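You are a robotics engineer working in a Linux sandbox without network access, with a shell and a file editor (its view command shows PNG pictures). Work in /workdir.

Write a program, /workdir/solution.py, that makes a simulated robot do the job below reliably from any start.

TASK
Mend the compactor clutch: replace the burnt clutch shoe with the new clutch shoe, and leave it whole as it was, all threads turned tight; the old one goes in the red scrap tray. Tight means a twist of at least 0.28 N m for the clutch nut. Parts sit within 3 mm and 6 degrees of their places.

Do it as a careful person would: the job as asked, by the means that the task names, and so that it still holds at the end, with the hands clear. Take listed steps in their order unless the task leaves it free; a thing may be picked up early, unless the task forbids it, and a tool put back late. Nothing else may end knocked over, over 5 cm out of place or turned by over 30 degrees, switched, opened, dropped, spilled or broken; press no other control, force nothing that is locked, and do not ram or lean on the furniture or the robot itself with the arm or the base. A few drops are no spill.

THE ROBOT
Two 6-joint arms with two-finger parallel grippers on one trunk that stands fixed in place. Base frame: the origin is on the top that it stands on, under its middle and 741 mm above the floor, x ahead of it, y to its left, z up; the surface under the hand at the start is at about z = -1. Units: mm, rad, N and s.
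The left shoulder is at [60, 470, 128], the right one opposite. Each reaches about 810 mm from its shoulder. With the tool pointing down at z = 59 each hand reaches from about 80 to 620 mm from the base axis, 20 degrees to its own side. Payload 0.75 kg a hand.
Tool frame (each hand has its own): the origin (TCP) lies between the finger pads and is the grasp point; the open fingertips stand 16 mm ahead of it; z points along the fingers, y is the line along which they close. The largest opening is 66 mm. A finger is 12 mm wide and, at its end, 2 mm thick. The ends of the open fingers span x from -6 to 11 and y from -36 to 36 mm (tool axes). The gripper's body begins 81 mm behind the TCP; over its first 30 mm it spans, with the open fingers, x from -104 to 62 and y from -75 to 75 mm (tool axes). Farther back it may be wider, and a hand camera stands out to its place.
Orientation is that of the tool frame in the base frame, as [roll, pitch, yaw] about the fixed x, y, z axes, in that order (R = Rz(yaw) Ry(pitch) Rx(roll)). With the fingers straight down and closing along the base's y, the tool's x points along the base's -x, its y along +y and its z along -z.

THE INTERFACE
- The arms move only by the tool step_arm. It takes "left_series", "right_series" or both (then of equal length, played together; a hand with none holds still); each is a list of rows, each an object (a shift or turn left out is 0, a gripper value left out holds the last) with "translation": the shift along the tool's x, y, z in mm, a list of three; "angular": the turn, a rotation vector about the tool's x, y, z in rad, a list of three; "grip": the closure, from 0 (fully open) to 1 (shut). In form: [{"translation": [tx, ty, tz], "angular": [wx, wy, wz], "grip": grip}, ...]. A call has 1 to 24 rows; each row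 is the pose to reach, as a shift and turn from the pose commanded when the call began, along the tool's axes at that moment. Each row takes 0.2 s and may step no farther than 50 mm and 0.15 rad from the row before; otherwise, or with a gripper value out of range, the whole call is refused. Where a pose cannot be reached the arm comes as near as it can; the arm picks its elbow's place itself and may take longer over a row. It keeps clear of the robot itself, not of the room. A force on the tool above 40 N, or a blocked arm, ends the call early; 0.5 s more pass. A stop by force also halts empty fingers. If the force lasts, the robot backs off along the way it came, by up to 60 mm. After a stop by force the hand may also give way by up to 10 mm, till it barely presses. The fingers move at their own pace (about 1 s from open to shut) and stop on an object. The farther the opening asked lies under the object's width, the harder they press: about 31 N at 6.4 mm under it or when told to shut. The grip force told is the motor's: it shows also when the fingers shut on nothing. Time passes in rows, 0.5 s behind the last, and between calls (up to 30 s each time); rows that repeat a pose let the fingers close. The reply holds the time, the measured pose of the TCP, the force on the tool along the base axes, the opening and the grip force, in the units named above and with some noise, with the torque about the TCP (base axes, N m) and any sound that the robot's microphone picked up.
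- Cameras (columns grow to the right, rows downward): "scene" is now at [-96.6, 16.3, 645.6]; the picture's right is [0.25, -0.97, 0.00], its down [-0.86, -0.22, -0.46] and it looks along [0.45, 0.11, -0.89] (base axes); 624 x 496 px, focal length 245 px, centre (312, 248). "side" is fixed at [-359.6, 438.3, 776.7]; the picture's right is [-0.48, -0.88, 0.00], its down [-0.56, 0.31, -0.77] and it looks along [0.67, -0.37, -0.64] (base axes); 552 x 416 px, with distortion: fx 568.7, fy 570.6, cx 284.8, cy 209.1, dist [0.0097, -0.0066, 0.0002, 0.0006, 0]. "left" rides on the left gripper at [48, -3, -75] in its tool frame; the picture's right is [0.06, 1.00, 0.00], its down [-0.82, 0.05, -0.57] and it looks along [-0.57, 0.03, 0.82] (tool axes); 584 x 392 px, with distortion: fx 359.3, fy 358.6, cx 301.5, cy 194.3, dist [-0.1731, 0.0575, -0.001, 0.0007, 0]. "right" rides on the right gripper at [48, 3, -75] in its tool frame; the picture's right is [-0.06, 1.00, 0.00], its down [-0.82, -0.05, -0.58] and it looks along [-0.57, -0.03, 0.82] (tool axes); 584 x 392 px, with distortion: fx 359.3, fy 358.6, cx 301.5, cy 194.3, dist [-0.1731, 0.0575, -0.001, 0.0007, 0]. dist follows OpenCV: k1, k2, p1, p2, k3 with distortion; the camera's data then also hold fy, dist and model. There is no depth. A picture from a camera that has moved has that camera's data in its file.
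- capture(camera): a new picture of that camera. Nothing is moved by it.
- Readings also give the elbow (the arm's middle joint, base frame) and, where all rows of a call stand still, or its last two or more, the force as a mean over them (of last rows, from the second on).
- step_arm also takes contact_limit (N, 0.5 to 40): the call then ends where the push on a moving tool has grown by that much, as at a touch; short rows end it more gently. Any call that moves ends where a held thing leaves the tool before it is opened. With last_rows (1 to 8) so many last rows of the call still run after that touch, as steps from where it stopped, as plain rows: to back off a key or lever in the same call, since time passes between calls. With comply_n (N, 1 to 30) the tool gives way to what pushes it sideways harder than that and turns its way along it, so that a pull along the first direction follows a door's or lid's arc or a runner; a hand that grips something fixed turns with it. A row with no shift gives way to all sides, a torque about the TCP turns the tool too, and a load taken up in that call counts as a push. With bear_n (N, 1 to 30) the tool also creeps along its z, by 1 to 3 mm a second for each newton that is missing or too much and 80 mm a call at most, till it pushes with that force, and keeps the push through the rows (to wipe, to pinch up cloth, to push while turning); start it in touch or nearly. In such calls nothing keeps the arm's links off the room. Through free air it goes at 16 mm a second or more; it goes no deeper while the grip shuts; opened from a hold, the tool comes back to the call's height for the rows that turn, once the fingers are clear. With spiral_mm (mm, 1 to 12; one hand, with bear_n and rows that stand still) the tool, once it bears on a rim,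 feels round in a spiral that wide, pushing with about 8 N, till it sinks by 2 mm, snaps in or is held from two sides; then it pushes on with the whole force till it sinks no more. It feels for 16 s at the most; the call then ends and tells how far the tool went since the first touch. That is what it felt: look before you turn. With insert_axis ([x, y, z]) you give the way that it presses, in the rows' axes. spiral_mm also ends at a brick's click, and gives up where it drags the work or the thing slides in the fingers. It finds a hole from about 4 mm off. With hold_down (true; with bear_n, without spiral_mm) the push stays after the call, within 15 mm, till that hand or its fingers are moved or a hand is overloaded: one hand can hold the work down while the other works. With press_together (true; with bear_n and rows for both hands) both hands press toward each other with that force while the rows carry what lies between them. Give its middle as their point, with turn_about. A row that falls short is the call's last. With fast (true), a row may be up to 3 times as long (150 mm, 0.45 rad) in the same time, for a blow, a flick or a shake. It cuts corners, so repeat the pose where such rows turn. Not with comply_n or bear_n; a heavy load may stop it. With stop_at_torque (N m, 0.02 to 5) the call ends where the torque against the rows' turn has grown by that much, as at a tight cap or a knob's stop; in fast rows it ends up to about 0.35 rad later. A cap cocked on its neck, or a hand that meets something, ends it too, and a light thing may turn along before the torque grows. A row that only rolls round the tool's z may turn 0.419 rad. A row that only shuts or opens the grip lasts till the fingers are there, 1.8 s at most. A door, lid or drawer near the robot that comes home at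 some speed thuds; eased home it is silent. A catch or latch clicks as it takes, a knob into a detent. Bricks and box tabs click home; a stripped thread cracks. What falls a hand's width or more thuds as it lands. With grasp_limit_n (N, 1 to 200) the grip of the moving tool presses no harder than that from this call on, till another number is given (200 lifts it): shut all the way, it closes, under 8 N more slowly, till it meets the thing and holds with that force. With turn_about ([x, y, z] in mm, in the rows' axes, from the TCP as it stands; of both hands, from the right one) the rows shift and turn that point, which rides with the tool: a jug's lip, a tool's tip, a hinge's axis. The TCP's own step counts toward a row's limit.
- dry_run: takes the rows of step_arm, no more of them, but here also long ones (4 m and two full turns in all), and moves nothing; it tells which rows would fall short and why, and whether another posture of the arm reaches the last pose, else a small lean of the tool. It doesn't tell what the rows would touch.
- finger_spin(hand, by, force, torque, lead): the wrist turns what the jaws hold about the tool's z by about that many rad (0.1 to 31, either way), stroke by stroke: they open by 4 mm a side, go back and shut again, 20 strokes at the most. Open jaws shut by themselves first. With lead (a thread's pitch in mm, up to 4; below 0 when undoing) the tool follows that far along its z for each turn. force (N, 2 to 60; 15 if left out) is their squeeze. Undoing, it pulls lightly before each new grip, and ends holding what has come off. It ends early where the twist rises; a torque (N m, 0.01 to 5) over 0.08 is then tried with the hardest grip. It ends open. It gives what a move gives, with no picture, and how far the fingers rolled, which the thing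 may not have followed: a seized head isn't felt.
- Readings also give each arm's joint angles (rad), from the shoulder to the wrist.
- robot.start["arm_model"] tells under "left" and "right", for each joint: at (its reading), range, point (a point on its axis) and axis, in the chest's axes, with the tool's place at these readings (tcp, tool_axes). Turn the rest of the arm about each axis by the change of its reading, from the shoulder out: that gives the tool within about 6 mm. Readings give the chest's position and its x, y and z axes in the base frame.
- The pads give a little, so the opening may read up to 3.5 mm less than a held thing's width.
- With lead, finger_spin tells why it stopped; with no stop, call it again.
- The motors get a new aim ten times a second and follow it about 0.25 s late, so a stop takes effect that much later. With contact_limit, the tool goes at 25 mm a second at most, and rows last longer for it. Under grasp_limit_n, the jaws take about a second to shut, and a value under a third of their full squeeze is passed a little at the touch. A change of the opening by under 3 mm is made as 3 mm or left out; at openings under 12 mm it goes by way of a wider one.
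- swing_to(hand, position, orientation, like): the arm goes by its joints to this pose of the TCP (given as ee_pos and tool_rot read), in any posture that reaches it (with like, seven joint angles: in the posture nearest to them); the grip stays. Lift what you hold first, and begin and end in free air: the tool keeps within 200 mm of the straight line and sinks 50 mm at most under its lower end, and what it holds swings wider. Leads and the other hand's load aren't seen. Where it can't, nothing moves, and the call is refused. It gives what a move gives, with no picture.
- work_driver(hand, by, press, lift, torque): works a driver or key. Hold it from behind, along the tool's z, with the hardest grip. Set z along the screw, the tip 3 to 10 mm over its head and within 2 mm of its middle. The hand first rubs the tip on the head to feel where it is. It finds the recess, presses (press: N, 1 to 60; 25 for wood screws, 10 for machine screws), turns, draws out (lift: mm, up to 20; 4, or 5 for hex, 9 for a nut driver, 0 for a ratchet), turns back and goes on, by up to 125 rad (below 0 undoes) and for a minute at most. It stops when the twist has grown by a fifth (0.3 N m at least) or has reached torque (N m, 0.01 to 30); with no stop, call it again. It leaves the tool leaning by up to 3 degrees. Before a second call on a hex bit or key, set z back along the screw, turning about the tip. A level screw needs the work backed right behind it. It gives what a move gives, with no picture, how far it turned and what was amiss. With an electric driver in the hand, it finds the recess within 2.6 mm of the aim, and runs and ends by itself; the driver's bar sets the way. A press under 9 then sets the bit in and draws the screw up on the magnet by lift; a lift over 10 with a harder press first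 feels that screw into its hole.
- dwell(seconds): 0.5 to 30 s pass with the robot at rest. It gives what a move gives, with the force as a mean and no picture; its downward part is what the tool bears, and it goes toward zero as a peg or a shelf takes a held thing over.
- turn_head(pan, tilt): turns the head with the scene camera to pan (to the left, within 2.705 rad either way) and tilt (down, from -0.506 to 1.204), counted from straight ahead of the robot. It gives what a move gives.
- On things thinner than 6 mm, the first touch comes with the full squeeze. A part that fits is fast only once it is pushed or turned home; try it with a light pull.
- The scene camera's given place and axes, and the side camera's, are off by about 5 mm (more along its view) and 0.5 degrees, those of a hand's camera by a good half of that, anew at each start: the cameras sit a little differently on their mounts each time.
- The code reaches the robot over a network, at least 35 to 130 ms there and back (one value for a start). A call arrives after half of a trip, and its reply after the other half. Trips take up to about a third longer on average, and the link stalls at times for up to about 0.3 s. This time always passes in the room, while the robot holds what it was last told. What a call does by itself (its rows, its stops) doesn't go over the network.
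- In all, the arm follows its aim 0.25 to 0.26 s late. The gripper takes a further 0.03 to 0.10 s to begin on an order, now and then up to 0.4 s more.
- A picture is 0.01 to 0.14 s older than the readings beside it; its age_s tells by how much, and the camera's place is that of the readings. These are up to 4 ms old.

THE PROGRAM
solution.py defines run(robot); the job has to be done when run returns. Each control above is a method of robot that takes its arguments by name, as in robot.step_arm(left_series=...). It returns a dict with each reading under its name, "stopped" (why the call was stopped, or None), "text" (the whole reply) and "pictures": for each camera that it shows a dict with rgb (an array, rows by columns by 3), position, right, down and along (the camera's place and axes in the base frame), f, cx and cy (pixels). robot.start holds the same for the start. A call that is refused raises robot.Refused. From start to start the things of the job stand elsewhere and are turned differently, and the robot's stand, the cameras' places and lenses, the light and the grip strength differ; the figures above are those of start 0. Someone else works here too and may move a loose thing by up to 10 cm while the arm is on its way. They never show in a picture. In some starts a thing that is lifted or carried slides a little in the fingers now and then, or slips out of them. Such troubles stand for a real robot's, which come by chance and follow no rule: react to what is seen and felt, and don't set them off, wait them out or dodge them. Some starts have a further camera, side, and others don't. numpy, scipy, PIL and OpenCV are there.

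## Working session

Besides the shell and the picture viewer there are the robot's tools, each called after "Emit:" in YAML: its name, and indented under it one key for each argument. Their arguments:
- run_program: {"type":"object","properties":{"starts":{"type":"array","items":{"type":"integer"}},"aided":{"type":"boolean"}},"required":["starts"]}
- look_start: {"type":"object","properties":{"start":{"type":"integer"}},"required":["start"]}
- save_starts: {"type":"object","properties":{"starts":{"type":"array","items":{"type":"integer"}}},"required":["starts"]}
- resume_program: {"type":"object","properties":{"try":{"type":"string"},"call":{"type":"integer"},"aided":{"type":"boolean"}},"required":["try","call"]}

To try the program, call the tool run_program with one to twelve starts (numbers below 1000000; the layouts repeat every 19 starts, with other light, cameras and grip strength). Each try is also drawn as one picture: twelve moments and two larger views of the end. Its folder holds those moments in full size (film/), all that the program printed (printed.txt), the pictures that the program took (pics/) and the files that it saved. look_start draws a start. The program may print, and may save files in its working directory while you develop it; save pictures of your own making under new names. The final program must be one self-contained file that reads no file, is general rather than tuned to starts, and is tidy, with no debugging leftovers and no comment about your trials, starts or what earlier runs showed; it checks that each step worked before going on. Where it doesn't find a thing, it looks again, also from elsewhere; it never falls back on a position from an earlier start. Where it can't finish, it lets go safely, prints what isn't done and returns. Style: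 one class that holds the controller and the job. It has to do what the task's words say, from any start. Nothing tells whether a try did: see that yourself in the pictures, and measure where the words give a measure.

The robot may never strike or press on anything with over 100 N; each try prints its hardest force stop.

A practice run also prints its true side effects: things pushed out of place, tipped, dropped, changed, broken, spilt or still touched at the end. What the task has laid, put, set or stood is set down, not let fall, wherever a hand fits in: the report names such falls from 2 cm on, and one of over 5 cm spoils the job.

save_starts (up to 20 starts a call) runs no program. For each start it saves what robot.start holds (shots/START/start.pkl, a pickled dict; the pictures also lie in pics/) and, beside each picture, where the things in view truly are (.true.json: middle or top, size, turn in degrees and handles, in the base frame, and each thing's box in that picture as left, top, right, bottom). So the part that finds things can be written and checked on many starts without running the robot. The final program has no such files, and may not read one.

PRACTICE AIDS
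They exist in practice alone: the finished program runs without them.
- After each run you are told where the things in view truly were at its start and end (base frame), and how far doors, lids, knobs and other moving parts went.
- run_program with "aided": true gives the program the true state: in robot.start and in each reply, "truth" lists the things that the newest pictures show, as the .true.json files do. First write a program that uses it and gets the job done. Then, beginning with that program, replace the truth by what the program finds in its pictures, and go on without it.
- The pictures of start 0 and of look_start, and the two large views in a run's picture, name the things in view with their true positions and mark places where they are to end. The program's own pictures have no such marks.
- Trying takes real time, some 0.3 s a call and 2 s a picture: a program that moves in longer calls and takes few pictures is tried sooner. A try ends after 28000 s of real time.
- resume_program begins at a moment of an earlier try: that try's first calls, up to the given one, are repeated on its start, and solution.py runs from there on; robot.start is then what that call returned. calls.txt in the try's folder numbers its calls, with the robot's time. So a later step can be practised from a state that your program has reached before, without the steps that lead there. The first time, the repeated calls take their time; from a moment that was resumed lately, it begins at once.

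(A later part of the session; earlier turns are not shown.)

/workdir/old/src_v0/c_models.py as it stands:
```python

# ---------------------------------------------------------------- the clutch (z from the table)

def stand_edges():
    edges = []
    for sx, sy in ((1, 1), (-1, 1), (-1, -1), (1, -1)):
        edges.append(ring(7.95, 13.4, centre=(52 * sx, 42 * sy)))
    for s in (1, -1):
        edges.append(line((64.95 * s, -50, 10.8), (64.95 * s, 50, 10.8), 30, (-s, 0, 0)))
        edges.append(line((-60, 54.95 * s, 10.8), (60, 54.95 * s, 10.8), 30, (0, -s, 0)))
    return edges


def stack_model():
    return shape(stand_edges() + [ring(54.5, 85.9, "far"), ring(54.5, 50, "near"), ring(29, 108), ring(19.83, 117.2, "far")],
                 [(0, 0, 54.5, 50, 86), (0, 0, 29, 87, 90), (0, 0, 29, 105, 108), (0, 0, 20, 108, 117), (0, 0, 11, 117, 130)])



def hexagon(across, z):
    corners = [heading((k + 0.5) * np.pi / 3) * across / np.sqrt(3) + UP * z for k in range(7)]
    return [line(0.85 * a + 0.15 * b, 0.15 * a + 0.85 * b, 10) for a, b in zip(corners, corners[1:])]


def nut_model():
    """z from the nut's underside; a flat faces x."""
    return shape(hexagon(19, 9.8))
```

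```bash
cd /workdir && cat src/b_geom.py src/c_models.py
```

```text
# ---------------------------------------------------------------- poses (4 x 4 matrices)

def pose(shift=(0, 0, 0), turn=(0, 0, 0)):
    """The pose with this shift and this rotation vector."""
    T = np.eye(4)
    T[:3, :3] = cv2.Rodrigues(np.array(turn, float))[0]
    T[:3, 3] = shift
    return T


def inverse(T):
    I = np.eye(4)
    I[:3, :3] = T[:3, :3].T
    I[:3, 3] = -T[:3, :3].T @ T[:3, 3]
    return I


def apply(T, points):
    return np.asarray(points, float) @ T[:3, :3].T + T[:3, 3]


def turn_of(T):
    return Rotation.from_matrix(T[:3, :3]).as_rotvec()


def twist_of(T):
    """Shift and rotation vector of a pose as six numbers."""
    return np.r_[T[:3, 3], turn_of(T)]


def yaw_of(T):
    return np.arctan2(T[1, 0], T[0, 0])


def tilt_of(T):
    return np.arccos(min(1.0, abs(T[2, 2])))


def wrap(angle, period=2 * np.pi):
    return (angle + period / 2) % period - period / 2


def heading(angle):
    return np.array([np.cos(angle), np.sin(angle), 0.0])


def upright(place, yaw=0.0):
    return pose(place, (0, 0, yaw))


def downward(place, yaw):
    """Tool pose with the fingers straight down and the camera looking along this yaw."""
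    return upright(place, yaw) @ np.diag([-1.0, 1.0, -1.0, 1.0])


def raised(T, height):
    return pose(UP * height) @ T


def apart(places, place):
    """Level distance."""
    return np.linalg.norm(np.asarray(places)[..., :2] - place[:2], axis=-1)


def within(T, half, places):
    """Which places lie in the level rectangle with these half sides about the pose."""
    return (np.abs((places[..., :2] - T[:2, 3]) @ T[:2, :2]) < half).all(-1)


def excess(value):
    return np.maximum(value, 0)


def between(A, B, share):
    T = A @ pose(turn=turn_of(inverse(A) @ B) * share)
    T[:3, 3] = A[:3, 3] + (B[:3, 3] - A[:3, 3]) * share
    return T


# ---------------------------------------------------------------- arm kinematics

def forward(arm, q):
    """Tool pose at joint angles q, and its Jacobian (shift over turn)."""
    T = np.eye(4)
    points, axes = [], []
    for point, axis, angle in zip(arm.points, arm.axes, q):
        points.append(T[:3, :3] @ point + T[:3, 3])
        axes.append(T[:3, :3] @ axis)
        step = pose(turn=axis * angle)
        step[:3, 3] = point - step[:3, :3] @ point
        T = T @ step
    T = T @ arm.home
    axes = np.array(axes)
    return T, np.vstack([np.cross(axes, T[:3, 3] - np.array(points)).T, axes.T])


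def backward(arm, goal, q):
    """Joint angles near q that give the pose, or None if there are none."""
    weight = np.array([1, 1, 1, 200, 200, 200.0])
    q = np.array(q, float)
    for _ in range(40):
        T, J = forward(arm, q)
        error = np.r_[goal[:3, 3] - T[:3, 3], turn_of(goal @ inverse(T))] * weight
        if np.linalg.norm(error) < 0.005:
            return q
        J = J * weight[:, None]
        step = np.linalg.solve(J.T @ J + np.eye(6), J.T @ error)
        q += step / max(1.0, np.abs(step).max() / 0.4)
    return None


# ---------------------------------------------------------------- pictures

def view_of(picture):
    """A picture made ready for searching."""
    smooth = cv2.GaussianBlur(np.asarray(picture["rgb"], np.float32), (0, 0), 0.7)
    faint = 2.5 * max(1.0, np.median(np.linalg.norm(smooth[:, 1:] - smooth[:, :-1], axis=2)))
    clear = np.zeros(smooth.shape[:2], np.uint8)
    clear[4:-4, 4:-4] = 1
    return SimpleNamespace(
        smooth=smooth, faint=faint, field=edge_field(smooth, faint), clear=clear, camera=camera_pose(picture),
        focus=np.array([picture["f"], picture.get("fy", picture["f"])]),
        centre=np.array([picture["cx"], picture["cy"]]), dist=picture.get("dist", np.zeros(5)))


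def edge_field(image, faint):
    """Per pixel the doubled direction of the nearby edges, of length 1 on a clear edge."""
    dx = cv2.Sobel(image, cv2.CV_32F, 1, 0) / 8
    dy = cv2.Sobel(image, cv2.CV_32F, 0, 1) / 8
    xx, yy, xy = (cv2.GaussianBlur((a * b).sum(2), (0, 0), EDGE_BLUR) for a, b in ((dx, dx), (dy, dy), (dx, dy)))
    return np.float32(np.dstack([xx - yy, 2 * xy]) / (xx + yy + (1.3 * faint) ** 2)[..., None])


def camera_pose(picture):
    T = np.eye(4)
    axes = np.array([picture["right"], picture["down"], picture["along"]], float).T
    T[:3, :3] = Rotation.from_matrix(axes).as_matrix()
    T[:3, 3] = picture["position"]
    return T


def project(view, points):
    """Pixels of points that are given in the camera's frame."""
    depth = np.maximum(points[..., 2], 1.0)
    x, y = points[..., 0] / depth, points[..., 1] / depth
    k1, k2, p1, p2, k3 = view.dist
    r2 = np.minimum(x * x + y * y, 4.0)
    gain = 1 + r2 * (k1 + r2 * (k2 + r2 * k3))
    u = x * gain + 2 * p1 * x * y + p2 * (r2 + 2 * x * x)
    v = y * gain + 2 * p2 * x * y + p1 * (r2 + 2 * y * y)
    return np.stack([u, v], -1) * view.focus + view.centre


def sample(image, pixels):
    """Interpolated values of the image at an array of pixels."""
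    flat = np.asarray(pixels, np.float32).reshape(-1, 2)
    rows = np.resize(flat, ((len(flat) + 999) // 1000 + 1, 1000, 2))
    values = cv2.remap(image, rows, None, cv2.INTER_LINEAR, borderMode=cv2.BORDER_REPLICATE)
    return values.reshape(-1, *image.shape[2:])[:len(flat)].reshape(*pixels.shape[:-1], *image.shape[2:])


def in_sight(view, pixels):
    """Which pixels lie in the picture and are not masked."""
    height, width = view.clear.shape
    u = np.clip(np.round(pixels[..., 0]), 0, width - 1).astype(int)
    v = np.clip(np.round(pixels[..., 1]), 0, height - 1).astype(int)
    return view.clear[v, u] > 0


def colours_at(view, places, z):
    """The picture's colours at level places, and which of them are in sight."""
    points = np.concatenate([places[..., :2], np.full((*places.shape[:-1], 1), z)], -1)
    seen = apply(inverse(view.camera), points)
    pixels = project(view, seen)
    return sample(view.smooth, pixels), in_sight(view, pixels) & (seen[..., 2] > 20)


def kinds_at(view, z):
    """The table's plan at the level z, sorted by colour. Colours count relative to the table's own."""
    colours, shown = colours_at(view, PLAN, z)
    middle = shown & (apart(PLAN, np.array([200, 0])) < 280)
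    tint = np.log((colours + 8) / (np.median(colours[middle], axis=0) + 8))
    red, green, blue = np.moveaxis(tint, -1, 0)
    return SimpleNamespace(
        bare=shown & (tint.std(-1) < 0.055) & (np.abs(green) < 0.5),
        red=shown & (red - green > 0.65), dark=shown & (red < -0.3) & (red - green < 0.45),
        yellow=shown & (green - blue > 0.35) & (red - green < 0.55) & (green > -0.3))


def share_around(mask, inner, outer):
    """For each cell of the plan, the share of a ring around it that the mask covers."""
    span = np.arange(-(outer // CELL), outer // CELL + 1) * CELL
    radius = np.hypot(*np.meshgrid(span, span))
    kernel = np.float32((radius >= inner) & (radius <= outer))
    return cv2.filter2D(np.float32(mask), -1, kernel / kernel.sum())


def peaks(score, size, least, count):
    """Indices of the few highest scores that lie more than size cells apart."""
    score, found = score.copy(), []
    while len(found) < count and score.max() > least:
        row, column = np.unravel_index(score.argmax(), score.shape)
        score[max(row - size, 0):row + size + 1, max(column - size, 0):column + size + 1] = least
        found.append((row, column))
    return found


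def room_in(mask):
    """For each cell of the plan, how far it lies inside the mask."""
    return cv2.distanceTransform(np.uint8(mask), cv2.DIST_L2, 5) * CELL


def relief(mask, eye):
    """How high things can be that cover the mask as seen from the eye, if their fronts lean back a little."""
    def covered(places):
        return sample(np.float32(mask), (places - PLAN[0, 0]) / CELL) > 0.5

    outward = PLAN - eye[:2]
    direction = outward / np.linalg.norm(outward, axis=-1, keepdims=True)
    heights, solid = 25.0 * mask, mask
    for z in range(10, 260, 10):
        solid = solid & covered(PLAN + outward * z / (eye[2] - z)) & covered(PLAN - direction * z / 2)
        heights += 10 * solid
    return heights


# ---------------------------------------------------------------- edge models

def ring(radius, z, side="all", centre=(0, 0), half=np.pi):
    """A level circle or arc; side tells whether its near part, its far part or all of it shows."""
    count = int(np.clip(radius * half, 28, 130))
    angle = ((np.arange(count) + 0.5) / count * 2 - 1) * half
    out = np.c_[np.cos(angle), np.sin(angle), np.zeros(count)]
    facing = {"near": 1, "far": -1, "all": 0}[side]
    return out * radius + [*centre, z], np.cross(UP, out), out * facing


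def line(start, end, count, facing=(0, 0, 0)):
    """A straight edge that shows from the side that it is facing."""
    start, end = np.array(start, float), np.array(end, float)
    points = start + (end - start) * ((np.arange(count) + 0.5) / count)[:, None]
    along = (end - start) / np.linalg.norm(end - start)
    return points, np.tile(along, (count, 1)), np.tile(np.array(facing, float), (count, 1))


def shape(edges, solids=(), screens=()):
    """Edges, and upright cylinders (x, y, radius, bottom, top) that may hide them: its own and the room's."""
    points, tangents, facing = (np.concatenate(column) for column in zip(*edges))
    return SimpleNamespace(points=points, tangents=tangents, facing=facing, solids=list(solids), screens=screens)


def moved_edges(T, model):
    return apply(T, model.points), model.tangents @ T[:3, :3].T, model.facing @ T[:3, :3].T


def moved_solids(T, solids):
    """Upright cylinders that stand for the moved ones, also where those are tilted."""
    ends = [(apply(T, [[x, y, bottom], [x, y, top]]), radius) for x, y, radius, bottom, top in solids]
    return [(*axis.mean(0)[:2], radius, axis[0, 2], axis[1, 2] + radius * np.sin(excess(tilt_of(T) - 0.05)))
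            for axis, radius in ends]


def hidden(points, eye, solids):
    """Which points are behind one of the cylinders as seen from the eye."""
    sight = eye - points
    rise = np.where(np.abs(sight[:, 2]) < 1e-6, 1e-6, sight[:, 2])
    behind = np.zeros(len(points), bool)
    for x, y, radius, bottom, top in solids:
        ends = np.clip((np.array([[bottom + 0.3], [top - 0.3]]) - points[:, 2]) / rise, 0, 1)
        first, last = ends.min(0), ends.max(0)
        offset = points[:, :2] - [x, y]
        nearest = -(offset * sight[:, :2]).sum(1) / ((sight[:, :2] ** 2).sum(1) + 1e-9)
        nearest = np.clip(nearest, first, last)[:, None]
        behind |= (last > first) & (np.linalg.norm(offset + sight[:, :2] * nearest, axis=1) < radius - 0.4)
    return behind


def outline(view, model, seen):
    """The model's visible edge points with their pixels and normals; seen is its pose in the camera."""
    eye = inverse(seen)[:3, 3]
    shows = ((eye - model.points) * model.facing).sum(1) >= 0
    shows &= ~hidden(model.points, eye, model.solids)
    shows &= ~hidden(apply(view.camera @ seen, model.points), view.camera[:3, 3], model.screens)
    pixels = project(view, apply(seen, model.points))
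    along = project(view, apply(seen, model.points + 0.1 * model.tangents)) - pixels
    normals = along[:, ::-1] * [-1, 1] / (np.linalg.norm(along, axis=1, keepdims=True) + 1e-9)
    cells = np.floor(pixels[shows] / 2.5) @ [1, 1e4]
    shows = np.flatnonzero(shows)[np.sort(np.unique(cells, return_index=True)[1])]       # crowded ones count once
    return model.points[shows], pixels[shows], normals[shows]


def nearest_edges(view, pixels, normals, reach):
    """For each pixel the offset along its normal to the likeliest edge, and whether there is one."""
    steps = np.arange(-reach - 1, reach + 1.01, 0.5)
    across = pixels[:, None] + normals[:, None] * steps[:, None]
    along = (normals[:, ::-1] * [-1.3, 1.3])[:, None]
    profile = sum(sample(view.smooth, across + k * along) for k in (-1, 0, 1)) / 3
    slope = np.linalg.norm(profile[:, 2:] - profile[:, :-2], axis=2)
    middle, steps = slope[:, 1:-1], steps[2:-2]
    peak = (middle >= slope[:, 2:]) & (middle > slope[:, :-2]) & (middle > view.faint)
    merit = np.where(peak, np.sqrt(middle) * np.exp(-(steps / reach) ** 2), 0)
    best, rows = merit.argmax(1), np.arange(len(pixels))
    before, here, after = (slope[rows, best + k] for k in range(3))
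    offset = steps[best] + 0.25 * (before - after) / np.minimum(before - 2 * here + after, -1e-6)
    return offset, merit.max(1) > 0


def fit_edges(view, model, guess, spread, reaches=(7, 5, 3, 2), pivot=(0, 0, 0)):
    """Refine a model's pose in the camera. spread is the doubt in its six coordinates about the pivot."""
    about = pose(pivot)
    spread = np.array(spread, float)

    def seen_at(x):
        return guess @ about @ pose(x[:3], x[3:]) @ inverse(about)

    x = np.zeros(6)
    fit = SimpleNamespace(seen=guess, support=0.0, count=0, doubt=np.diag(spread ** 2))
    for reach in reaches:
        points, pixels, normals = outline(view, model, seen_at(x))
        shown = in_sight(view, pixels)
        if shown.sum() < 12:
            return fit
        offset, found = nearest_edges(view, pixels[shown], normals[shown], reach)
        points, normals = points[shown][found], normals[shown][found]
        targets = pixels[shown][found] + normals * offset[found, None]

        def misses(x):
            return ((project(view, apply(seen_at(x), points)) - targets) * normals).sum(1)

        for _ in range(4):
            miss = misses(x)
            J = np.array([(misses(x + d) - miss) / d.sum() for d in np.diag([.01] * 3 + [1e-4] * 3)]).T
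            weight = 1 / (1 + (miss / (reach / 4)) ** 2) / EDGE_NOISE ** 2
            information = J.T @ (J * weight[:, None]) + np.diag(spread ** -2)
            x = x - np.linalg.solve(information, J.T @ (weight * miss) + x / spread ** 2)
        count = int((np.abs(misses(x)) < max(0.9, 0.3 * view.focus[0] / apply(guess, pivot)[2])).sum())
        fit = SimpleNamespace(seen=seen_at(x), support=count / shown.sum(), count=count,
                              doubt=np.linalg.inv(information))
    return fit


def edge_scores(view, model, guess, shifts):
    """How well the model's edges run along the picture's, at each of the shifts (in its own frame)."""
    points, _, normals = outline(view, model, guess)
    thin = max(1, len(points) // 70)
    points, normals = points[::thin], normals[::thin]
    doubled = np.c_[normals[:, 0] ** 2 - normals[:, 1] ** 2, 2 * normals[:, 0] * normals[:, 1]]
    pixels = project(view, np.float32(apply(guess, points)) + np.float32(shifts @ guess[:3, :3].T)[:, None])
    found = sample(np.dstack([view.field, np.ones_like(view.clear)]) * view.clear[..., None], pixels)
    return np.einsum("spk,pk->s", found[..., :2], doubled) / np.maximum(found[..., 2].sum(1), 0.6 * len(points) + 1)


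def best_places(places, scores, spacing, count):
    """Indices of the few best places that lie apart."""
    best = []
    for _ in range(count):
        best.append(scores.argmax())
        scores = np.where(apart(places, places[best[-1]]) < spacing, -1, scores)
    return best


def scan_edges(view, model, guess, shifts):
    """The model's best few poses among the shifts."""
    spacing = 3 * EDGE_BLUR * guess[2, 3] / view.focus[0]
    return [guess @ pose(shifts[k]) for k in best_places(shifts, edge_scores(view, model, guess, shifts), spacing, 3)]


def grid(radius, step, levels=(0,)):
    """Level shifts within a radius, at each of the heights."""
    span = np.arange(-(radius // step), radius // step + 1) * step
    shifts = np.array(np.meshgrid(span, span, levels), float).reshape(3, -1).T
    return shifts[np.hypot(shifts[:, 0], shifts[:, 1]) <= radius]


# ---------------------------------------------------------------- the hand

def hand_points(gap):
    """Points on the outside of the fingers, the camera and the gripper's body, in the tool's frame."""
    fingers = [(x, side * (gap / 2 + 2.4 + 0.44 * up), FINGERTIP - up)
               for up in range(0, 100, 15) for side in (1, -1) for x in (-1.3 - 0.37 * up, 8.3 + 0.2 * up)]
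    camera = [(x, y, -62) for x in (35, 65) for y in (-22, 0, 22)]
    body = [(x, y, -81) for x in np.linspace(-104, 62, 8) for y in np.linspace(-75, 75, 7)]
    wrist = [(x, y, z) for x in (-45, 0, 45) for y in (-45, 0, 45) for z in (-140, -200)]
    return np.array(fingers + camera + body + wrist)


def finger_edges(gap):
    """The fingers' outlines in the tool's frame."""
    edges = []
    for side in (1, -1):
        near, far, inner, heel, outer = (FINGER + [0, gap / 2, 0]) * [1, side, 1]
        edges += [line(0.85 * near + 0.15 * far, 0.15 * near + 0.85 * far, 14),
                  line(0.97 * far + 0.03 * inner, inner, 30), line(0.97 * heel + 0.03 * outer, outer, 25)]
    return shape(edges)


def mask_fingers(view, mount, gap):
    """Take the fingers out of the part of the picture that is searched."""
    cover = np.zeros_like(view.clear)
    height, width = cover.shape
    for side in (1, -1):
        near, far, inner, heel, outer = (FINGER + [0, gap / 2, 0]) * [1, side, 1]
        corners = [outer, heel, near, far, (far + inner) / 2, inner, inner + 0.15 * (inner - far)]
        pixels = project(view, apply(inverse(mount), corners))
        border = width * (1 + 3 * side)
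        rest = [[pixels[-1, 0], 2 * height], [border, 2 * height], [border, pixels[0, 1] - 30]]
        cv2.fillPoly(cover, [np.round(np.vstack([pixels, rest])).astype(np.int32)], 1)
    view.clear[cv2.dilate(cover, np.ones((7, 7), np.uint8)) > 0] = 0



# ---------------------------------------------------------------- the clutch

def hexagon(across, z, facing=0):
    corners = [heading((k + 0.5) * np.pi / 3) * across / np.sqrt(3) + UP * z for k in range(7)]
    return [line(0.85 * a + 0.15 * b, 0.15 * a + 0.85 * b, 10, (a + b) * [facing, facing, 0])
            for a, b in zip(corners, corners[1:])]


def stand_model():
    """The plate with its bolts, the hub and the shaft."""
    edges = [ring(7.95, 13.4, centre=(x, y)) for x in (52, -52) for y in (42, -42)]
    for s in (1, -1):
        edges.append(line((64.95 * s, -50, PLATE_TOP), (64.95 * s, 50, PLATE_TOP), 30, (-s, 0, 0)))
        edges.append(line((-60, 54.95 * s, PLATE_TOP), (60, 54.95 * s, PLATE_TOP), 30, (0, -s, 0)))
    return shape(edges, [(0, 0, 48.8, 38, HUB_TOP), (0, 0, 12.4, 0, 67.7), (0, 0, 9.3, 0, 112), (0, 0, 6, 0, SHAFT_TOP)])


def stack_model():
    """The whole clutch."""
    edges = [moved_edges(np.eye(4), stand_model()), ring(54.5, 85.9, "far"), ring(54.5, 50, "near"),
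             ring(29, 108), ring(19.83, 117.2, "far")]
    return shape(edges, [(0, 0, 54.5, 50, 86), (0, 0, 29, 87, 90), (0, 0, 29, 105, 108), (0, 0, 20, 108, 117),
                         (0, 0, 11, 117, 130)])


def shoe_model():
    """A shoe about the middle of its underside; x points away from the shaft."""
    half, axis, chord = np.radians(50), (-SHOE_MIDDLE, 0), 27.35
    corner, end = np.array([chord - SHOE_MIDDLE, chord * np.tan(half), 20]), heading(half) * 50 + [*axis, 20]
    edges = [ring(50, 19.9, "all", axis, half), ring(46.65, 19.8, "all", axis, half), ring(50, 0, "near", axis, half),
             line(corner * [1, -1, 1], corner, 40), line(corner * [1, -1, 0], corner * [1, 1, 0], 30, (-1, 0, 0))]
    edges += [ring(4, 19.85, centre=hole) for hole in SHOE_HOLES]
    edges += [line(corner * [1, s, 1], end * [1, s, 1], 6) for s in (1, -1)]
    return shape(edges, [(-y * y / 180, y, 11.2 - y * y / 165, 0, 20) for y in range(-32, 33, 4)])


def shoe_seat(number):
    return upright((0, 0, 0), number * 2 * np.pi / 3) @ pose((SHOE_MIDDLE, 0, HUB_TOP))


def hub_model():
    """The bare hub with its three shoes."""
    shoe, seats = shoe_model(), [shoe_seat(number) for number in range(3)]
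    return shape([moved_edges(seat, shoe) for seat in seats],
                 sum((moved_solids(seat, shoe.solids) for seat in seats), stand_model().solids))


def new_lie(model, width, tip, opening, **other):
    """One way in which a part can lie, with heights from what it lies on.

    width, tip, opening: how wide it is along x, where the fingers take it, how high their tips then
    are and how far they open. pad: where it then lies along the tool's x. leans: how the hand may
    lean to take it. yaws: the turns at which it looks different. turns: those at which it is the
    same. slants: how it may be propped up. axes: the part's own. tipping: how to turn it when it is
    set down, to get it back on its underside.
    """
    lie = SimpleNamespace(
        model=model, bulk=model.solids, width=width, tip=tip, opening=opening, pad=3.0, leans=[0, 0.2, -0.2, -0.45],
        radius=apart(model.points, np.zeros(2)).max(), height=model.points[:, 2].max(),
        yaws=[0.0], turns=np.arange(12) * np.pi / 6, slants=[np.eye(4)], axes=np.eye(3), tipping=np.zeros(3))
    return varied(lie, **other)


def varied(thing, **changes):
    return SimpleNamespace(**{**vars(thing), **changes})


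def propped(lie):
    """The lie of a part that rests on something low with one side."""
    angles = np.arange(2) * np.pi if len(lie.turns) == 1 else np.arange(8) * np.pi / 4
    return varied(lie, slants=[pose(UP * 6, heading(angle) * min(0.4, 6 / lie.radius)) for angle in angles])


def on_side(lie, way=1, more_edges=()):
    """The lie of a flat part that stands on its edge, with its own x up or down."""
    model, height = lie.model, lie.width
    facing = np.where(model.facing.any(1, keepdims=True), model.facing, UP)
    half = shape([(model.points, model.tangents, facing), *more_edges])
    side = pose(UP * height / 2, (0, -way * np.pi / 2, 0))
    both = shape([moved_edges(side @ np.diag([1, 1, s, 1]) @ pose(-UP * lie.height / 2), half) for s in (1, -1)])
    length = lie.radius - lie.height / 2
    return new_lie(both, lie.height, max(0.55 * height, height - 18), lie.height + 10, turns=[0.0],
                   yaws=np.radians(np.arange(0, 180, 7.5)), axes=side[:3, :3], tipping=np.array([0, way * TIPPING, 0]),
                   bulk=[(0, y, lie.height / 2, 0, height) for y in np.linspace(-length, length, 7)])


def new_part(name, lies, weight, **other):
    """A part; it takes on the measures of its present lie.

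    entry: the height at which it comes free of the clutch. clearness: the share of its edges that
    has to show in a picture.
    """
    part = varied(lies[0], name=name, lies=lies + [propped(lies[0])], weight=weight, entry=SHAFT_TOP, clearness=0.68,
                  is_shoe=False, pose=None, seat=None)
    return varied(part, **other)


def new_nut():
    model = shape(hexagon(19.1, 9.6) + hexagon(19.1, 0, 1) + [ring(6.24, 9.6)], [(0, 0, 9.6, 0, 9.6)])
    flat = new_lie(model, 19.1, 1.3, 33, pad=0.0, yaws=np.radians(np.arange(0, 60, 15)), turns=np.arange(6) * np.pi / 3)
    corners = [heading((k + 0.5) * np.pi / 3) * 11 for k in range(6)]
    side = on_side(flat, more_edges=[line(corner + UP, corner + UP * 4.8, 4, corner) for corner in corners])
    return new_part("nut", [flat, side], 0.2, seat=pose(UP * 117.2), clearness=0.6)


def new_washer():
    rim = [ring(19.9, 8), ring(19.9, 0, "near")]
    flat = new_lie(shape(rim + [ring(6.5, 8)], [(0, 0, 19.9, 0, 8)]), 39.8, 1.5, 54)
    overturned = varied(flat, model=shape(rim + [ring(10.8, 8), ring(6.5, 0, "far")]), axes=np.diag([1, -1, -1]),
                        leans=[0.66, 0, -0.3], tipping=np.array([np.pi / 2, 0, 0]))
    return new_part("washer", [flat, on_side(flat), overturned], 0.4, seat=pose(UP * 109.1))


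def new_shoe(name):
    flat = new_lie(shoe_model(), 22.8, 13, 31, yaws=np.radians(np.arange(0, 360, 7.5)), turns=[0.0])
    return new_part(name, [flat, on_side(flat), on_side(flat, -1)], 1.5, is_shoe=True, entry=PIN_TOP)


def shoe_lie(view, fit):
    """The lie of a fitted shoe. If it lies flat and its holes are countersunk, it is upside down."""
    rings = [[ring(radius, 20, centre=hole)[0] for hole in SHOE_HOLES] for radius in (5.1, 6.8)]
    sink, face = sample(view.smooth, project(view, apply(fit.seen, rings)))[..., :2].mean(-1)
    if fit.lie.tipping.any() or np.mean(sink / (face + 1e-3)) > 0.93:
        return fit.lie
    return varied(fit.lie, axes=np.diag([1, -1, -1]), tipping=np.array([0, -TIPPING, 0]))


def stack_parts():
    """The parts that lie over the shoes, from the top down."""
    sheave = shape([ring(29, 21.5), ring(16.6, 22), ring(29, 0.6, "near")], [(0, 0, 29, 0, 22)])
    sheave = new_lie(sheave, 58, 13, OPEN)
    drum = shape([ring(54.45, 36.9), ring(54.45, 0, "near"), ring(15, 59.7), ring(10, 59.3), ring(15, 37.6, "near")],
                 [(0, 0, 54.4, 0, 37), (0, 0, 15, 37, 59.5)])
    cover = shape([ring(45.8, 2.2), ring(17, 15.7), ring(9.87, 15.2), ring(17, 2.8, "near")],
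                  [(0, 0, 45.8, 0, 2.4), (0, 0, 17, 2, 15.4)])
    return [new_nut(), new_washer(),
            new_part("sheave", [sheave, on_side(sheave)], 3.0, seat=pose(UP * 86.3)),
            new_part("drum", [new_lie(drum, 30, 41, 44)], 6.0, seat=pose(UP * 49)),
            new_part("cover", [new_lie(cover, 33.6, 5, 48)], 2.0, seat=pose(UP * 67))]


def grips_on(part, seated=False):
    """Tool poses in the part's frame. With a plain one the part can be fitted or righted; the others add reach.

    A seated shoe is taken with the hand tilted away from the shaft.
    """
    tilts = [0.0] if not part.is_shoe else [0.12] if seated else [0.0, 0.12, -0.12]
    sides = [0, np.pi] if len(part.turns) == 1 else [0]
    leans, grips = [0] if seated else part.leans, []
    for turn, side, tilt, lean in product(part.turns, sides, tilts, leans):
        cost = 4 * abs(tilt - tilts[0]) + 5 * abs(lean - leans[0])
        tips = pose(UP * max(part.tip, 1 + 5 * abs(lean)), (0, tilt, 0)) @ downward((0, 0, 0), turn + side + np.pi / 2)
        grips.append(SimpleNamespace(
            cost=cost, plain=cost == 0, tipping=apply(upright((0, 0, 0), turn), part.tipping) * (cost == 0),
            pose=tips @ pose(turn=(0, lean, 0)) @ pose((-part.pad, 0, -FINGERTIP))))
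    return grips
```

```bash
cd /workdir && cat src/d_ctrl.py
```

```text
class Trouble(Exception):
    """A step did not work."""


class Lost(Trouble):
    """A step did not work, and trying it again would not help."""


class ClutchJob:
    """The controller of the two arms, and the job."""

    def __init__(self, robot):
        self.robot = robot
        self.reading = robot.start
        self.arms = [self.new_arm(name) for name in ("left", "right")]
        self.arm = None                             # the one that is at work
        self.stack = stack_parts()
        self.nut = self.stack[0]
        self.fresh, self.burnt = new_shoe("new shoe"), new_shoe("burnt shoe")
        self.sound = [new_shoe("sound shoe") for _ in range(2)]
        self.parts = self.stack + self.sound + [self.fresh, self.burnt]
        self.stand = stand_model()
        self.clutch = self.clutch_guess = self.tray = None
        self.threaded = True                        # whether the nut is on its thread
        self.sightings = []
        self.last_eye = np.zeros(3)                 # where the last look was taken from
        self.scene_shift = np.zeros(3)              # from the scene camera's frame to that of the arms
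        self.ground = np.zeros(PLAN.shape[:2])      # heights of all that is no part of the job

    def new_arm(self, name):
        """An arm's model, with all its joints turned back to zero, and its state."""
        start = self.robot.start
        model = start["arm_model"][name]
        joints = [0, 1, 3, 4, 5, 6]
        chest = np.array(start["chest position"])
        axes = np.array(model["axis"])[joints]
        tool = pose(np.array(model["tcp"]) + chest)
        tool[:3, :3] = Rotation.from_matrix(np.array(model["tool_axes"]).T).as_matrix()
        arm = SimpleNamespace(
            name=name, points=np.array(model["point"])[joints] + chest, home=tool,
            axes=axes / np.linalg.norm(axes, axis=1, keepdims=True), joints=joints,
            zero=np.array(model["at"])[joints], limits=np.array(model["range"])[joints],
            offset=np.zeros(6), lag=np.c_[np.zeros(6), FRICTION],
            lag_doubt=np.array([np.diag([6e-3, f / 5]) ** 2 for f in FRICTION]), mount_fit=None,
            holding=None, held=None, calibrated=False)
        arm.limits = arm.limits - arm.zero[:, None]
        arm.shoulder = arm.points[1]
        self.read_arm(arm)
        arm.aim = forward(arm, arm.q)[0]
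        arm.mount = arm.read_mount = inverse(arm.aim) @ camera_pose(start["pictures"][name])
        return arm

    # ------------------------------------------------------------ readings

    def call(self, control, **arguments):
        """Use a control that moves or waits, and take in its readings."""
        try:
            self.reading = getattr(self.robot, control)(**arguments)
        except self.robot.Refused as refusal:
            raise Trouble(f"{control} was refused: {refusal}")
        for arm in self.arms:
            self.read_arm(arm)
        return self.reading

    def read_arm(self, arm):
        T = pose(self.reading[f"{arm.name}_ee_pos"])
        T[:3, :3] = Rotation.from_euler("xyz", self.reading[f"{arm.name}_tool_rot"]).as_matrix()
        q = np.array(self.reading[f"{arm.name}_joint angles"])[arm.joints] - arm.zero
        exact = backward(arm, T, q)
        arm.q = exact if exact is not None and np.abs(exact - q).max() < 4 * TICK else q
        arm.roll = -(arm.axes[5] @ arm.home[:3, 2]) * (arm.q[5] + arm.zero[5])   # anticlockwise from above
        arm.gap = self.reading[f"{arm.name}_finger_gap"]
        arm.twist = self.reading[f"{arm.name}_torque"][2]
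        arm.force = np.array(self.reading[f"{arm.name}_contact_force"])

    def tool(self, arm):
        """Where the tool truly is."""
        return forward(arm, arm.q + arm.offset)[0]

    def bearing(self, arm, place):
        """The direction from the arm's shoulder to a place."""
        return np.arctan2(place[1] - arm.shoulder[1], place[0] - arm.shoulder[0])

    def tool_yaw(self, arm, T):
        """The tool's yaw, counted so that the wrist need not pass its stop."""
        bearing = self.bearing(arm, T[:3, 3])
        return bearing + wrap(yaw_of(T) + np.pi - bearing)

    # ------------------------------------------------------------ motion

    def joints_for(self, arm, goal, near):
        """The joint readings at which the tool is truly at the goal, or None if out of reach."""
        q = backward(arm, goal, near + arm.offset)
        if q is None:
            return None
        q -= arm.offset
        allowed = np.clip(q, arm.limits[:, 0] + 0.04, arm.limits[:, 1] - 0.04)
        return allowed if np.abs(allowed - q).max() < 0.1 and q[2] + arm.zero[2] > 0.33 else None

    def way(self, arm, start, goal, step):
        """Poses along the straight line to the goal."""
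        ends = [(T[:3, 3], self.tool_yaw(arm, T)) for T in (start, goal)]
        leans = [turn_of(T @ inverse(downward(*end))) for T, end in zip((start, goal), ends)]
        shift, turn, lean = ends[1][0] - ends[0][0], ends[1][1] - ends[0][1], leans[1] - leans[0]
        angle = abs(turn) + np.linalg.norm(lean)
        count = int(np.ceil(max(np.linalg.norm(shift) / step, angle / min(0.1, step / 100), 1e-6)))
        return [pose(ends[0][0] + shift * s, leans[0] + lean * s) @ downward((0, 0, 0), ends[0][1] + turn * s)
                for s in np.arange(1, count + 1) / count]

    def follow(self, arm, poses, free=True):
        """Lead the tool through true poses. Each joint is aimed ahead by the lag that its friction causes."""
        q, side, aims = arm.q, np.zeros(6), []
        for goal in poses:
            joints = self.joints_for(arm, goal, q)
            if joints is None and goal is poses[-1]:
                raise Trouble(f"the {arm.name} arm cannot reach {np.round(goal[:3, 3])}")
            if joints is None:
                continue
            before, q = q, joints
            if len(poses) == 1:
                side = np.sign(q - before) * (np.abs(q - before) > 0.55 * TICK)
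            else:
                side = np.clip(side + (q - before) / (0.7 * TICK), -1, 1)
            aims.append(q - arm.lag[:, 0] + arm.lag[:, 1] * side)
        start = arm.q
        for first in range(0, len(aims), 22):
            self.send(arm, [forward(arm, aim)[0] for aim in aims[first:first + 22]])
        if np.linalg.norm(arm.force + UP * self.weight(arm)) < (9 if free else 5.5):
            self.learn_lag(arm, start, side, aims[-1], np.abs(q - before))

    def send(self, arm, aims):
        """Command poses as they are, one a row."""
        rows, last = [], arm.aim
        for aim in aims:
            step = twist_of(inverse(last) @ aim)
            count = int(max(np.linalg.norm(step[:3]) / 48, np.linalg.norm(step[3:]) / 0.14)) + 1
            rows += [between(last, aim, (k + 1) / count) for k in range(count)]
            last = aim
        for first in range(0, len(rows), 23):
            batch = rows[first:first + 23]
            twists = [twist_of(inverse(arm.aim) @ T) for T in batch + batch[-1:]]
            series = [{"translation": t[:3].tolist(), "angular": t[3:].tolist()} for t in twists]
            self.step(arm, series, batch[-1])

    def step(self, arm, series, aim, **options):
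        """Play rows that end at the given aim, and check that they ran and that the load is still held."""
        arm.aim = aim
        reply = self.call("step_arm", **{f"{arm.name}_series": series}, **options)
        stopped = reply["stopped"] or ("it fell short" if "short by" in reply["text"] else None)
        if stopped:
            arm.aim = forward(arm, arm.q)[0]
        part = arm.holding
        if part:
            part.pose = self.tool(arm) @ arm.held
            if arm.gap < part.width / 2:
                self.set_load(arm, None)
                raise Trouble(f"the {part.name} slipped from the fingers")
        if stopped and "torque grew" not in stopped:
            raise Trouble(f"the {arm.name} arm stopped: {stopped}")

    def learn_lag(self, arm, start, side, aim, pace):
        """Update each joint's sag and friction from where it came to rest (a Kalman filter)."""
        moved = arm.q - start
        side = np.where(np.abs(side) > 0.99, side, np.sign(moved) * (np.abs(moved) > 1.5 * TICK))
        arm.lag_doubt[:, 0, 0] += (4e-3 * np.abs(moved).max()) ** 2 + (0.35 * JITTER) ** 2
        arm.lag_doubt[:, 1, 1] += 1e-4 ** 2
        for j in np.flatnonzero(side):
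            row = np.array([1.0, -side[j]])
            doubt = arm.lag_doubt[j]
            gain = doubt @ row / (row @ doubt @ row + JITTER[j] ** 2 + (0.08 * pace[j]) ** 2)
            arm.lag[j] += gain * (arm.q[j] - aim[j] - row @ arm.lag[j])
            arm.lag_doubt[j] = doubt - np.outer(gain, row @ doubt)
        arm.lag[:, 1] = np.clip(arm.lag[:, 1], 0.4 * FRICTION, 2.5 * FRICTION)

    def glide(self, arm, poses):
        """Follow poses through free air, easing in at the end."""
        before = ([self.tool(arm)] + poses)[-2]
        self.follow(arm, poses[:-1] + [between(before, poses[-1], share) for share in (0.65, 0.9, 1.0)])

    def move(self, arm, goal, step=8.0):
        self.glide(arm, self.way(arm, self.tool(arm), goal, step))

    def miss(self, arm, goal):
        """How far the tool is off the goal; its height and its turn count less."""
        T = self.tool(arm)
        return np.linalg.norm(np.r_[(goal[:3, 3] - T[:3, 3]) * [1, 1, 0.5], 40 * turn_of(goal @ inverse(T))])

    def settle(self, arm, goal, enough=0.55):
        for _ in range(7):
            if self.miss(arm, goal) < enough:
                return
            self.follow(arm, [goal])
            enough *= 1.07

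    def lean(self, arm, goal, step=2.5):
        """Aim at a true pose with no allowance for friction, so that the arm pulls towards it like a spring."""
        q = self.joints_for(arm, goal, arm.q)
        if q is None:
            raise Trouble(f"the {arm.name} arm cannot reach {np.round(goal[:3, 3])}")
        aim = forward(arm, q - arm.lag[:, 0])[0]
        count = int(np.linalg.norm(aim[:3, 3] - arm.aim[:3, 3]) / step) + 1
        self.send(arm, [between(arm.aim, aim, (k + 1) / count) for k in range(count)])

    def roll(self, arm, angle, rise=0.0, step=0.4, **options):
        """Turn the wrist alone, clockwise as seen from above."""
        count = int(abs(angle) / step) + 1
        shares = [(k + 1) / count for k in range(count)] + [1.0]
        series = [{"translation": [0, 0, -rise * s], "angular": [0, 0, angle * s]} for s in shares]
        self.step(arm, series, arm.aim @ pose((0, 0, -rise), (0, 0, angle)), **options)

    def set_fingers(self, arm, opening):
        row = {"grip": float(np.clip(1 - opening / OPEN, 0, 1))}
        self.step(arm, [row] * 3, arm.aim)

    def weight(self, arm):
        return arm.holding.weight if arm.holding else 0.0

    def set_load(self, arm, part):
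        """Note what the hand holds, and allow for the sag under its weight."""
        sag = GIVE * forward(arm, arm.q)[1][2] * ((part.weight if part else 0) - self.weight(arm))
        arm.lag[:, 0] -= sag
        arm.lag_doubt[:, 0, 0] += (0.3 * sag) ** 2
        arm.holding, arm.held = part, inverse(self.tool(arm)) @ part.pose if part else None

    # ------------------------------------------------------------ keeping clear

    @property
    def table(self):
        return 0.0 if self.clutch is None else self.clutch[2, 3]

    def solids(self, without=None):
        """The camera's mast, the stand and the parts as upright cylinders."""
        solids = [(0, 0, 50, 0, 50), (-15, 0, 40, 0, 600)]
        if self.clutch is not None:
            solids += moved_solids(self.clutch, self.stand.solids)
        for part in self.parts:
            if part is not without and part.pose is not None:
                solids += moved_solids(part.pose, part.bulk)
        return np.array(solids, float)

    def surface(self, places, solids, margin=0.0):
        """The level of the topmost known thing at or within a margin of each place."""
        heights = np.zeros(places.shape[:-1])
        if self.clutch is not None:
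            heights[within(self.clutch, PLATE_HALF + margin, places)] = PLATE_TOP
        if self.tray is not None:
            heights[within(self.tray, TRAY_HALF + margin, places)] = TRAY_RIM
            heights[within(self.tray, TRAY_HALF - 3 - margin, places)] = TRAY_FLOOR
        offsets = places[..., None, :2] - solids[:, :2]
        covered = (offsets ** 2).sum(-1) < (solids[:, 2] + margin) ** 2
        return np.maximum(heights + self.table, np.where(covered, solids[:, 4], -np.inf).max(-1, initial=-np.inf))

    def headroom(self, points, solids, floor):
        """How far the points are above all things; the bare table counts as being floor high."""
        cells = np.clip(np.round((points[:, :2] - PLAN[0, 0]) / CELL), 0, np.array(PLAN.shape[1::-1]) - 1).astype(int)
        heights = np.maximum(self.surface(points, solids, 11) - self.table, self.ground[cells[:, 1], cells[:, 0]])
        return (points[:, 2] - self.table - np.where(heights > max(floor, TRAY_FLOOR + 1), heights, floor)).min()

    def strain(self, arm, T):
        """How awkward a tool pose is for the arm; infinite if it is out of reach."""
        wrist = apply(T, WRIST)
        stretch, bearing = np.linalg.norm(wrist - arm.shoulder), self.bearing(arm, wrist)
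        outward, sideways = T[:3, 2] @ heading(bearing), T[:3, 2] @ heading(bearing + np.pi / 2)
        roll = abs(wrap(yaw_of(T) + np.pi - bearing)) + abs(sideways)
        if stretch > 598 or apart(wrist, arm.shoulder) < 140 or stretch < 200 or roll > ROLL or outward > 0.55:
            return np.inf
        past_mast = excess(-np.sign(arm.shoulder[1]) * T[1, 3]) * excess(200 - T[0, 3])
        return excess(stretch - 565) / 10 + excess(260 - stretch) / 30 + 0.3 * roll + past_mast / 3000

    def travel(self, arm, goal):
        """Go to a true pose on the lowest way that is clear of everything."""
        self.use(arm)
        points, solids = hand_points(arm.gap), self.solids(arm.holding)
        if arm.holding:
            edges = arm.holding.model.points[::3]
            points = np.vstack([points, apply(arm.held, np.vstack([edges, edges * [1, 1, 0], np.zeros(3)]))])
        way = [self.tool(arm)] + self.way(arm, self.tool(arm), goal, 22)
        needed = [T[2, 3] + (18 if arm.holding else 13) - self.headroom(apply(T, points), solids, 20) for T in way]
        levels = np.maximum(maximum_filter(needed, 3), [T[2, 3] for T in way])
        levels = np.minimum(np.maximum.accumulate(levels), np.maximum.accumulate(levels[::-1])[::-1])
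        over = [raised(T, min(level - T[2, 3], 200)) for T, level in zip(way, levels)]
        if levels[0] > way[0][2, 3] + 3:
            self.move(arm, over[0])
        self.glide(arm, over[1:])
        if levels[-1] > goal[2, 3] + 1:
            self.move(arm, goal)

    def use(self, arm):
        """Make this arm the one at work; the other one waits aside."""
        if self.arm and self.arm is not arm:
            self.withdraw(self.arm)
        self.arm = arm

    def withdraw(self, arm):
        self.travel(arm, downward((300, 0.95 * arm.shoulder[1], 300), 0))
        self.arm = None
```

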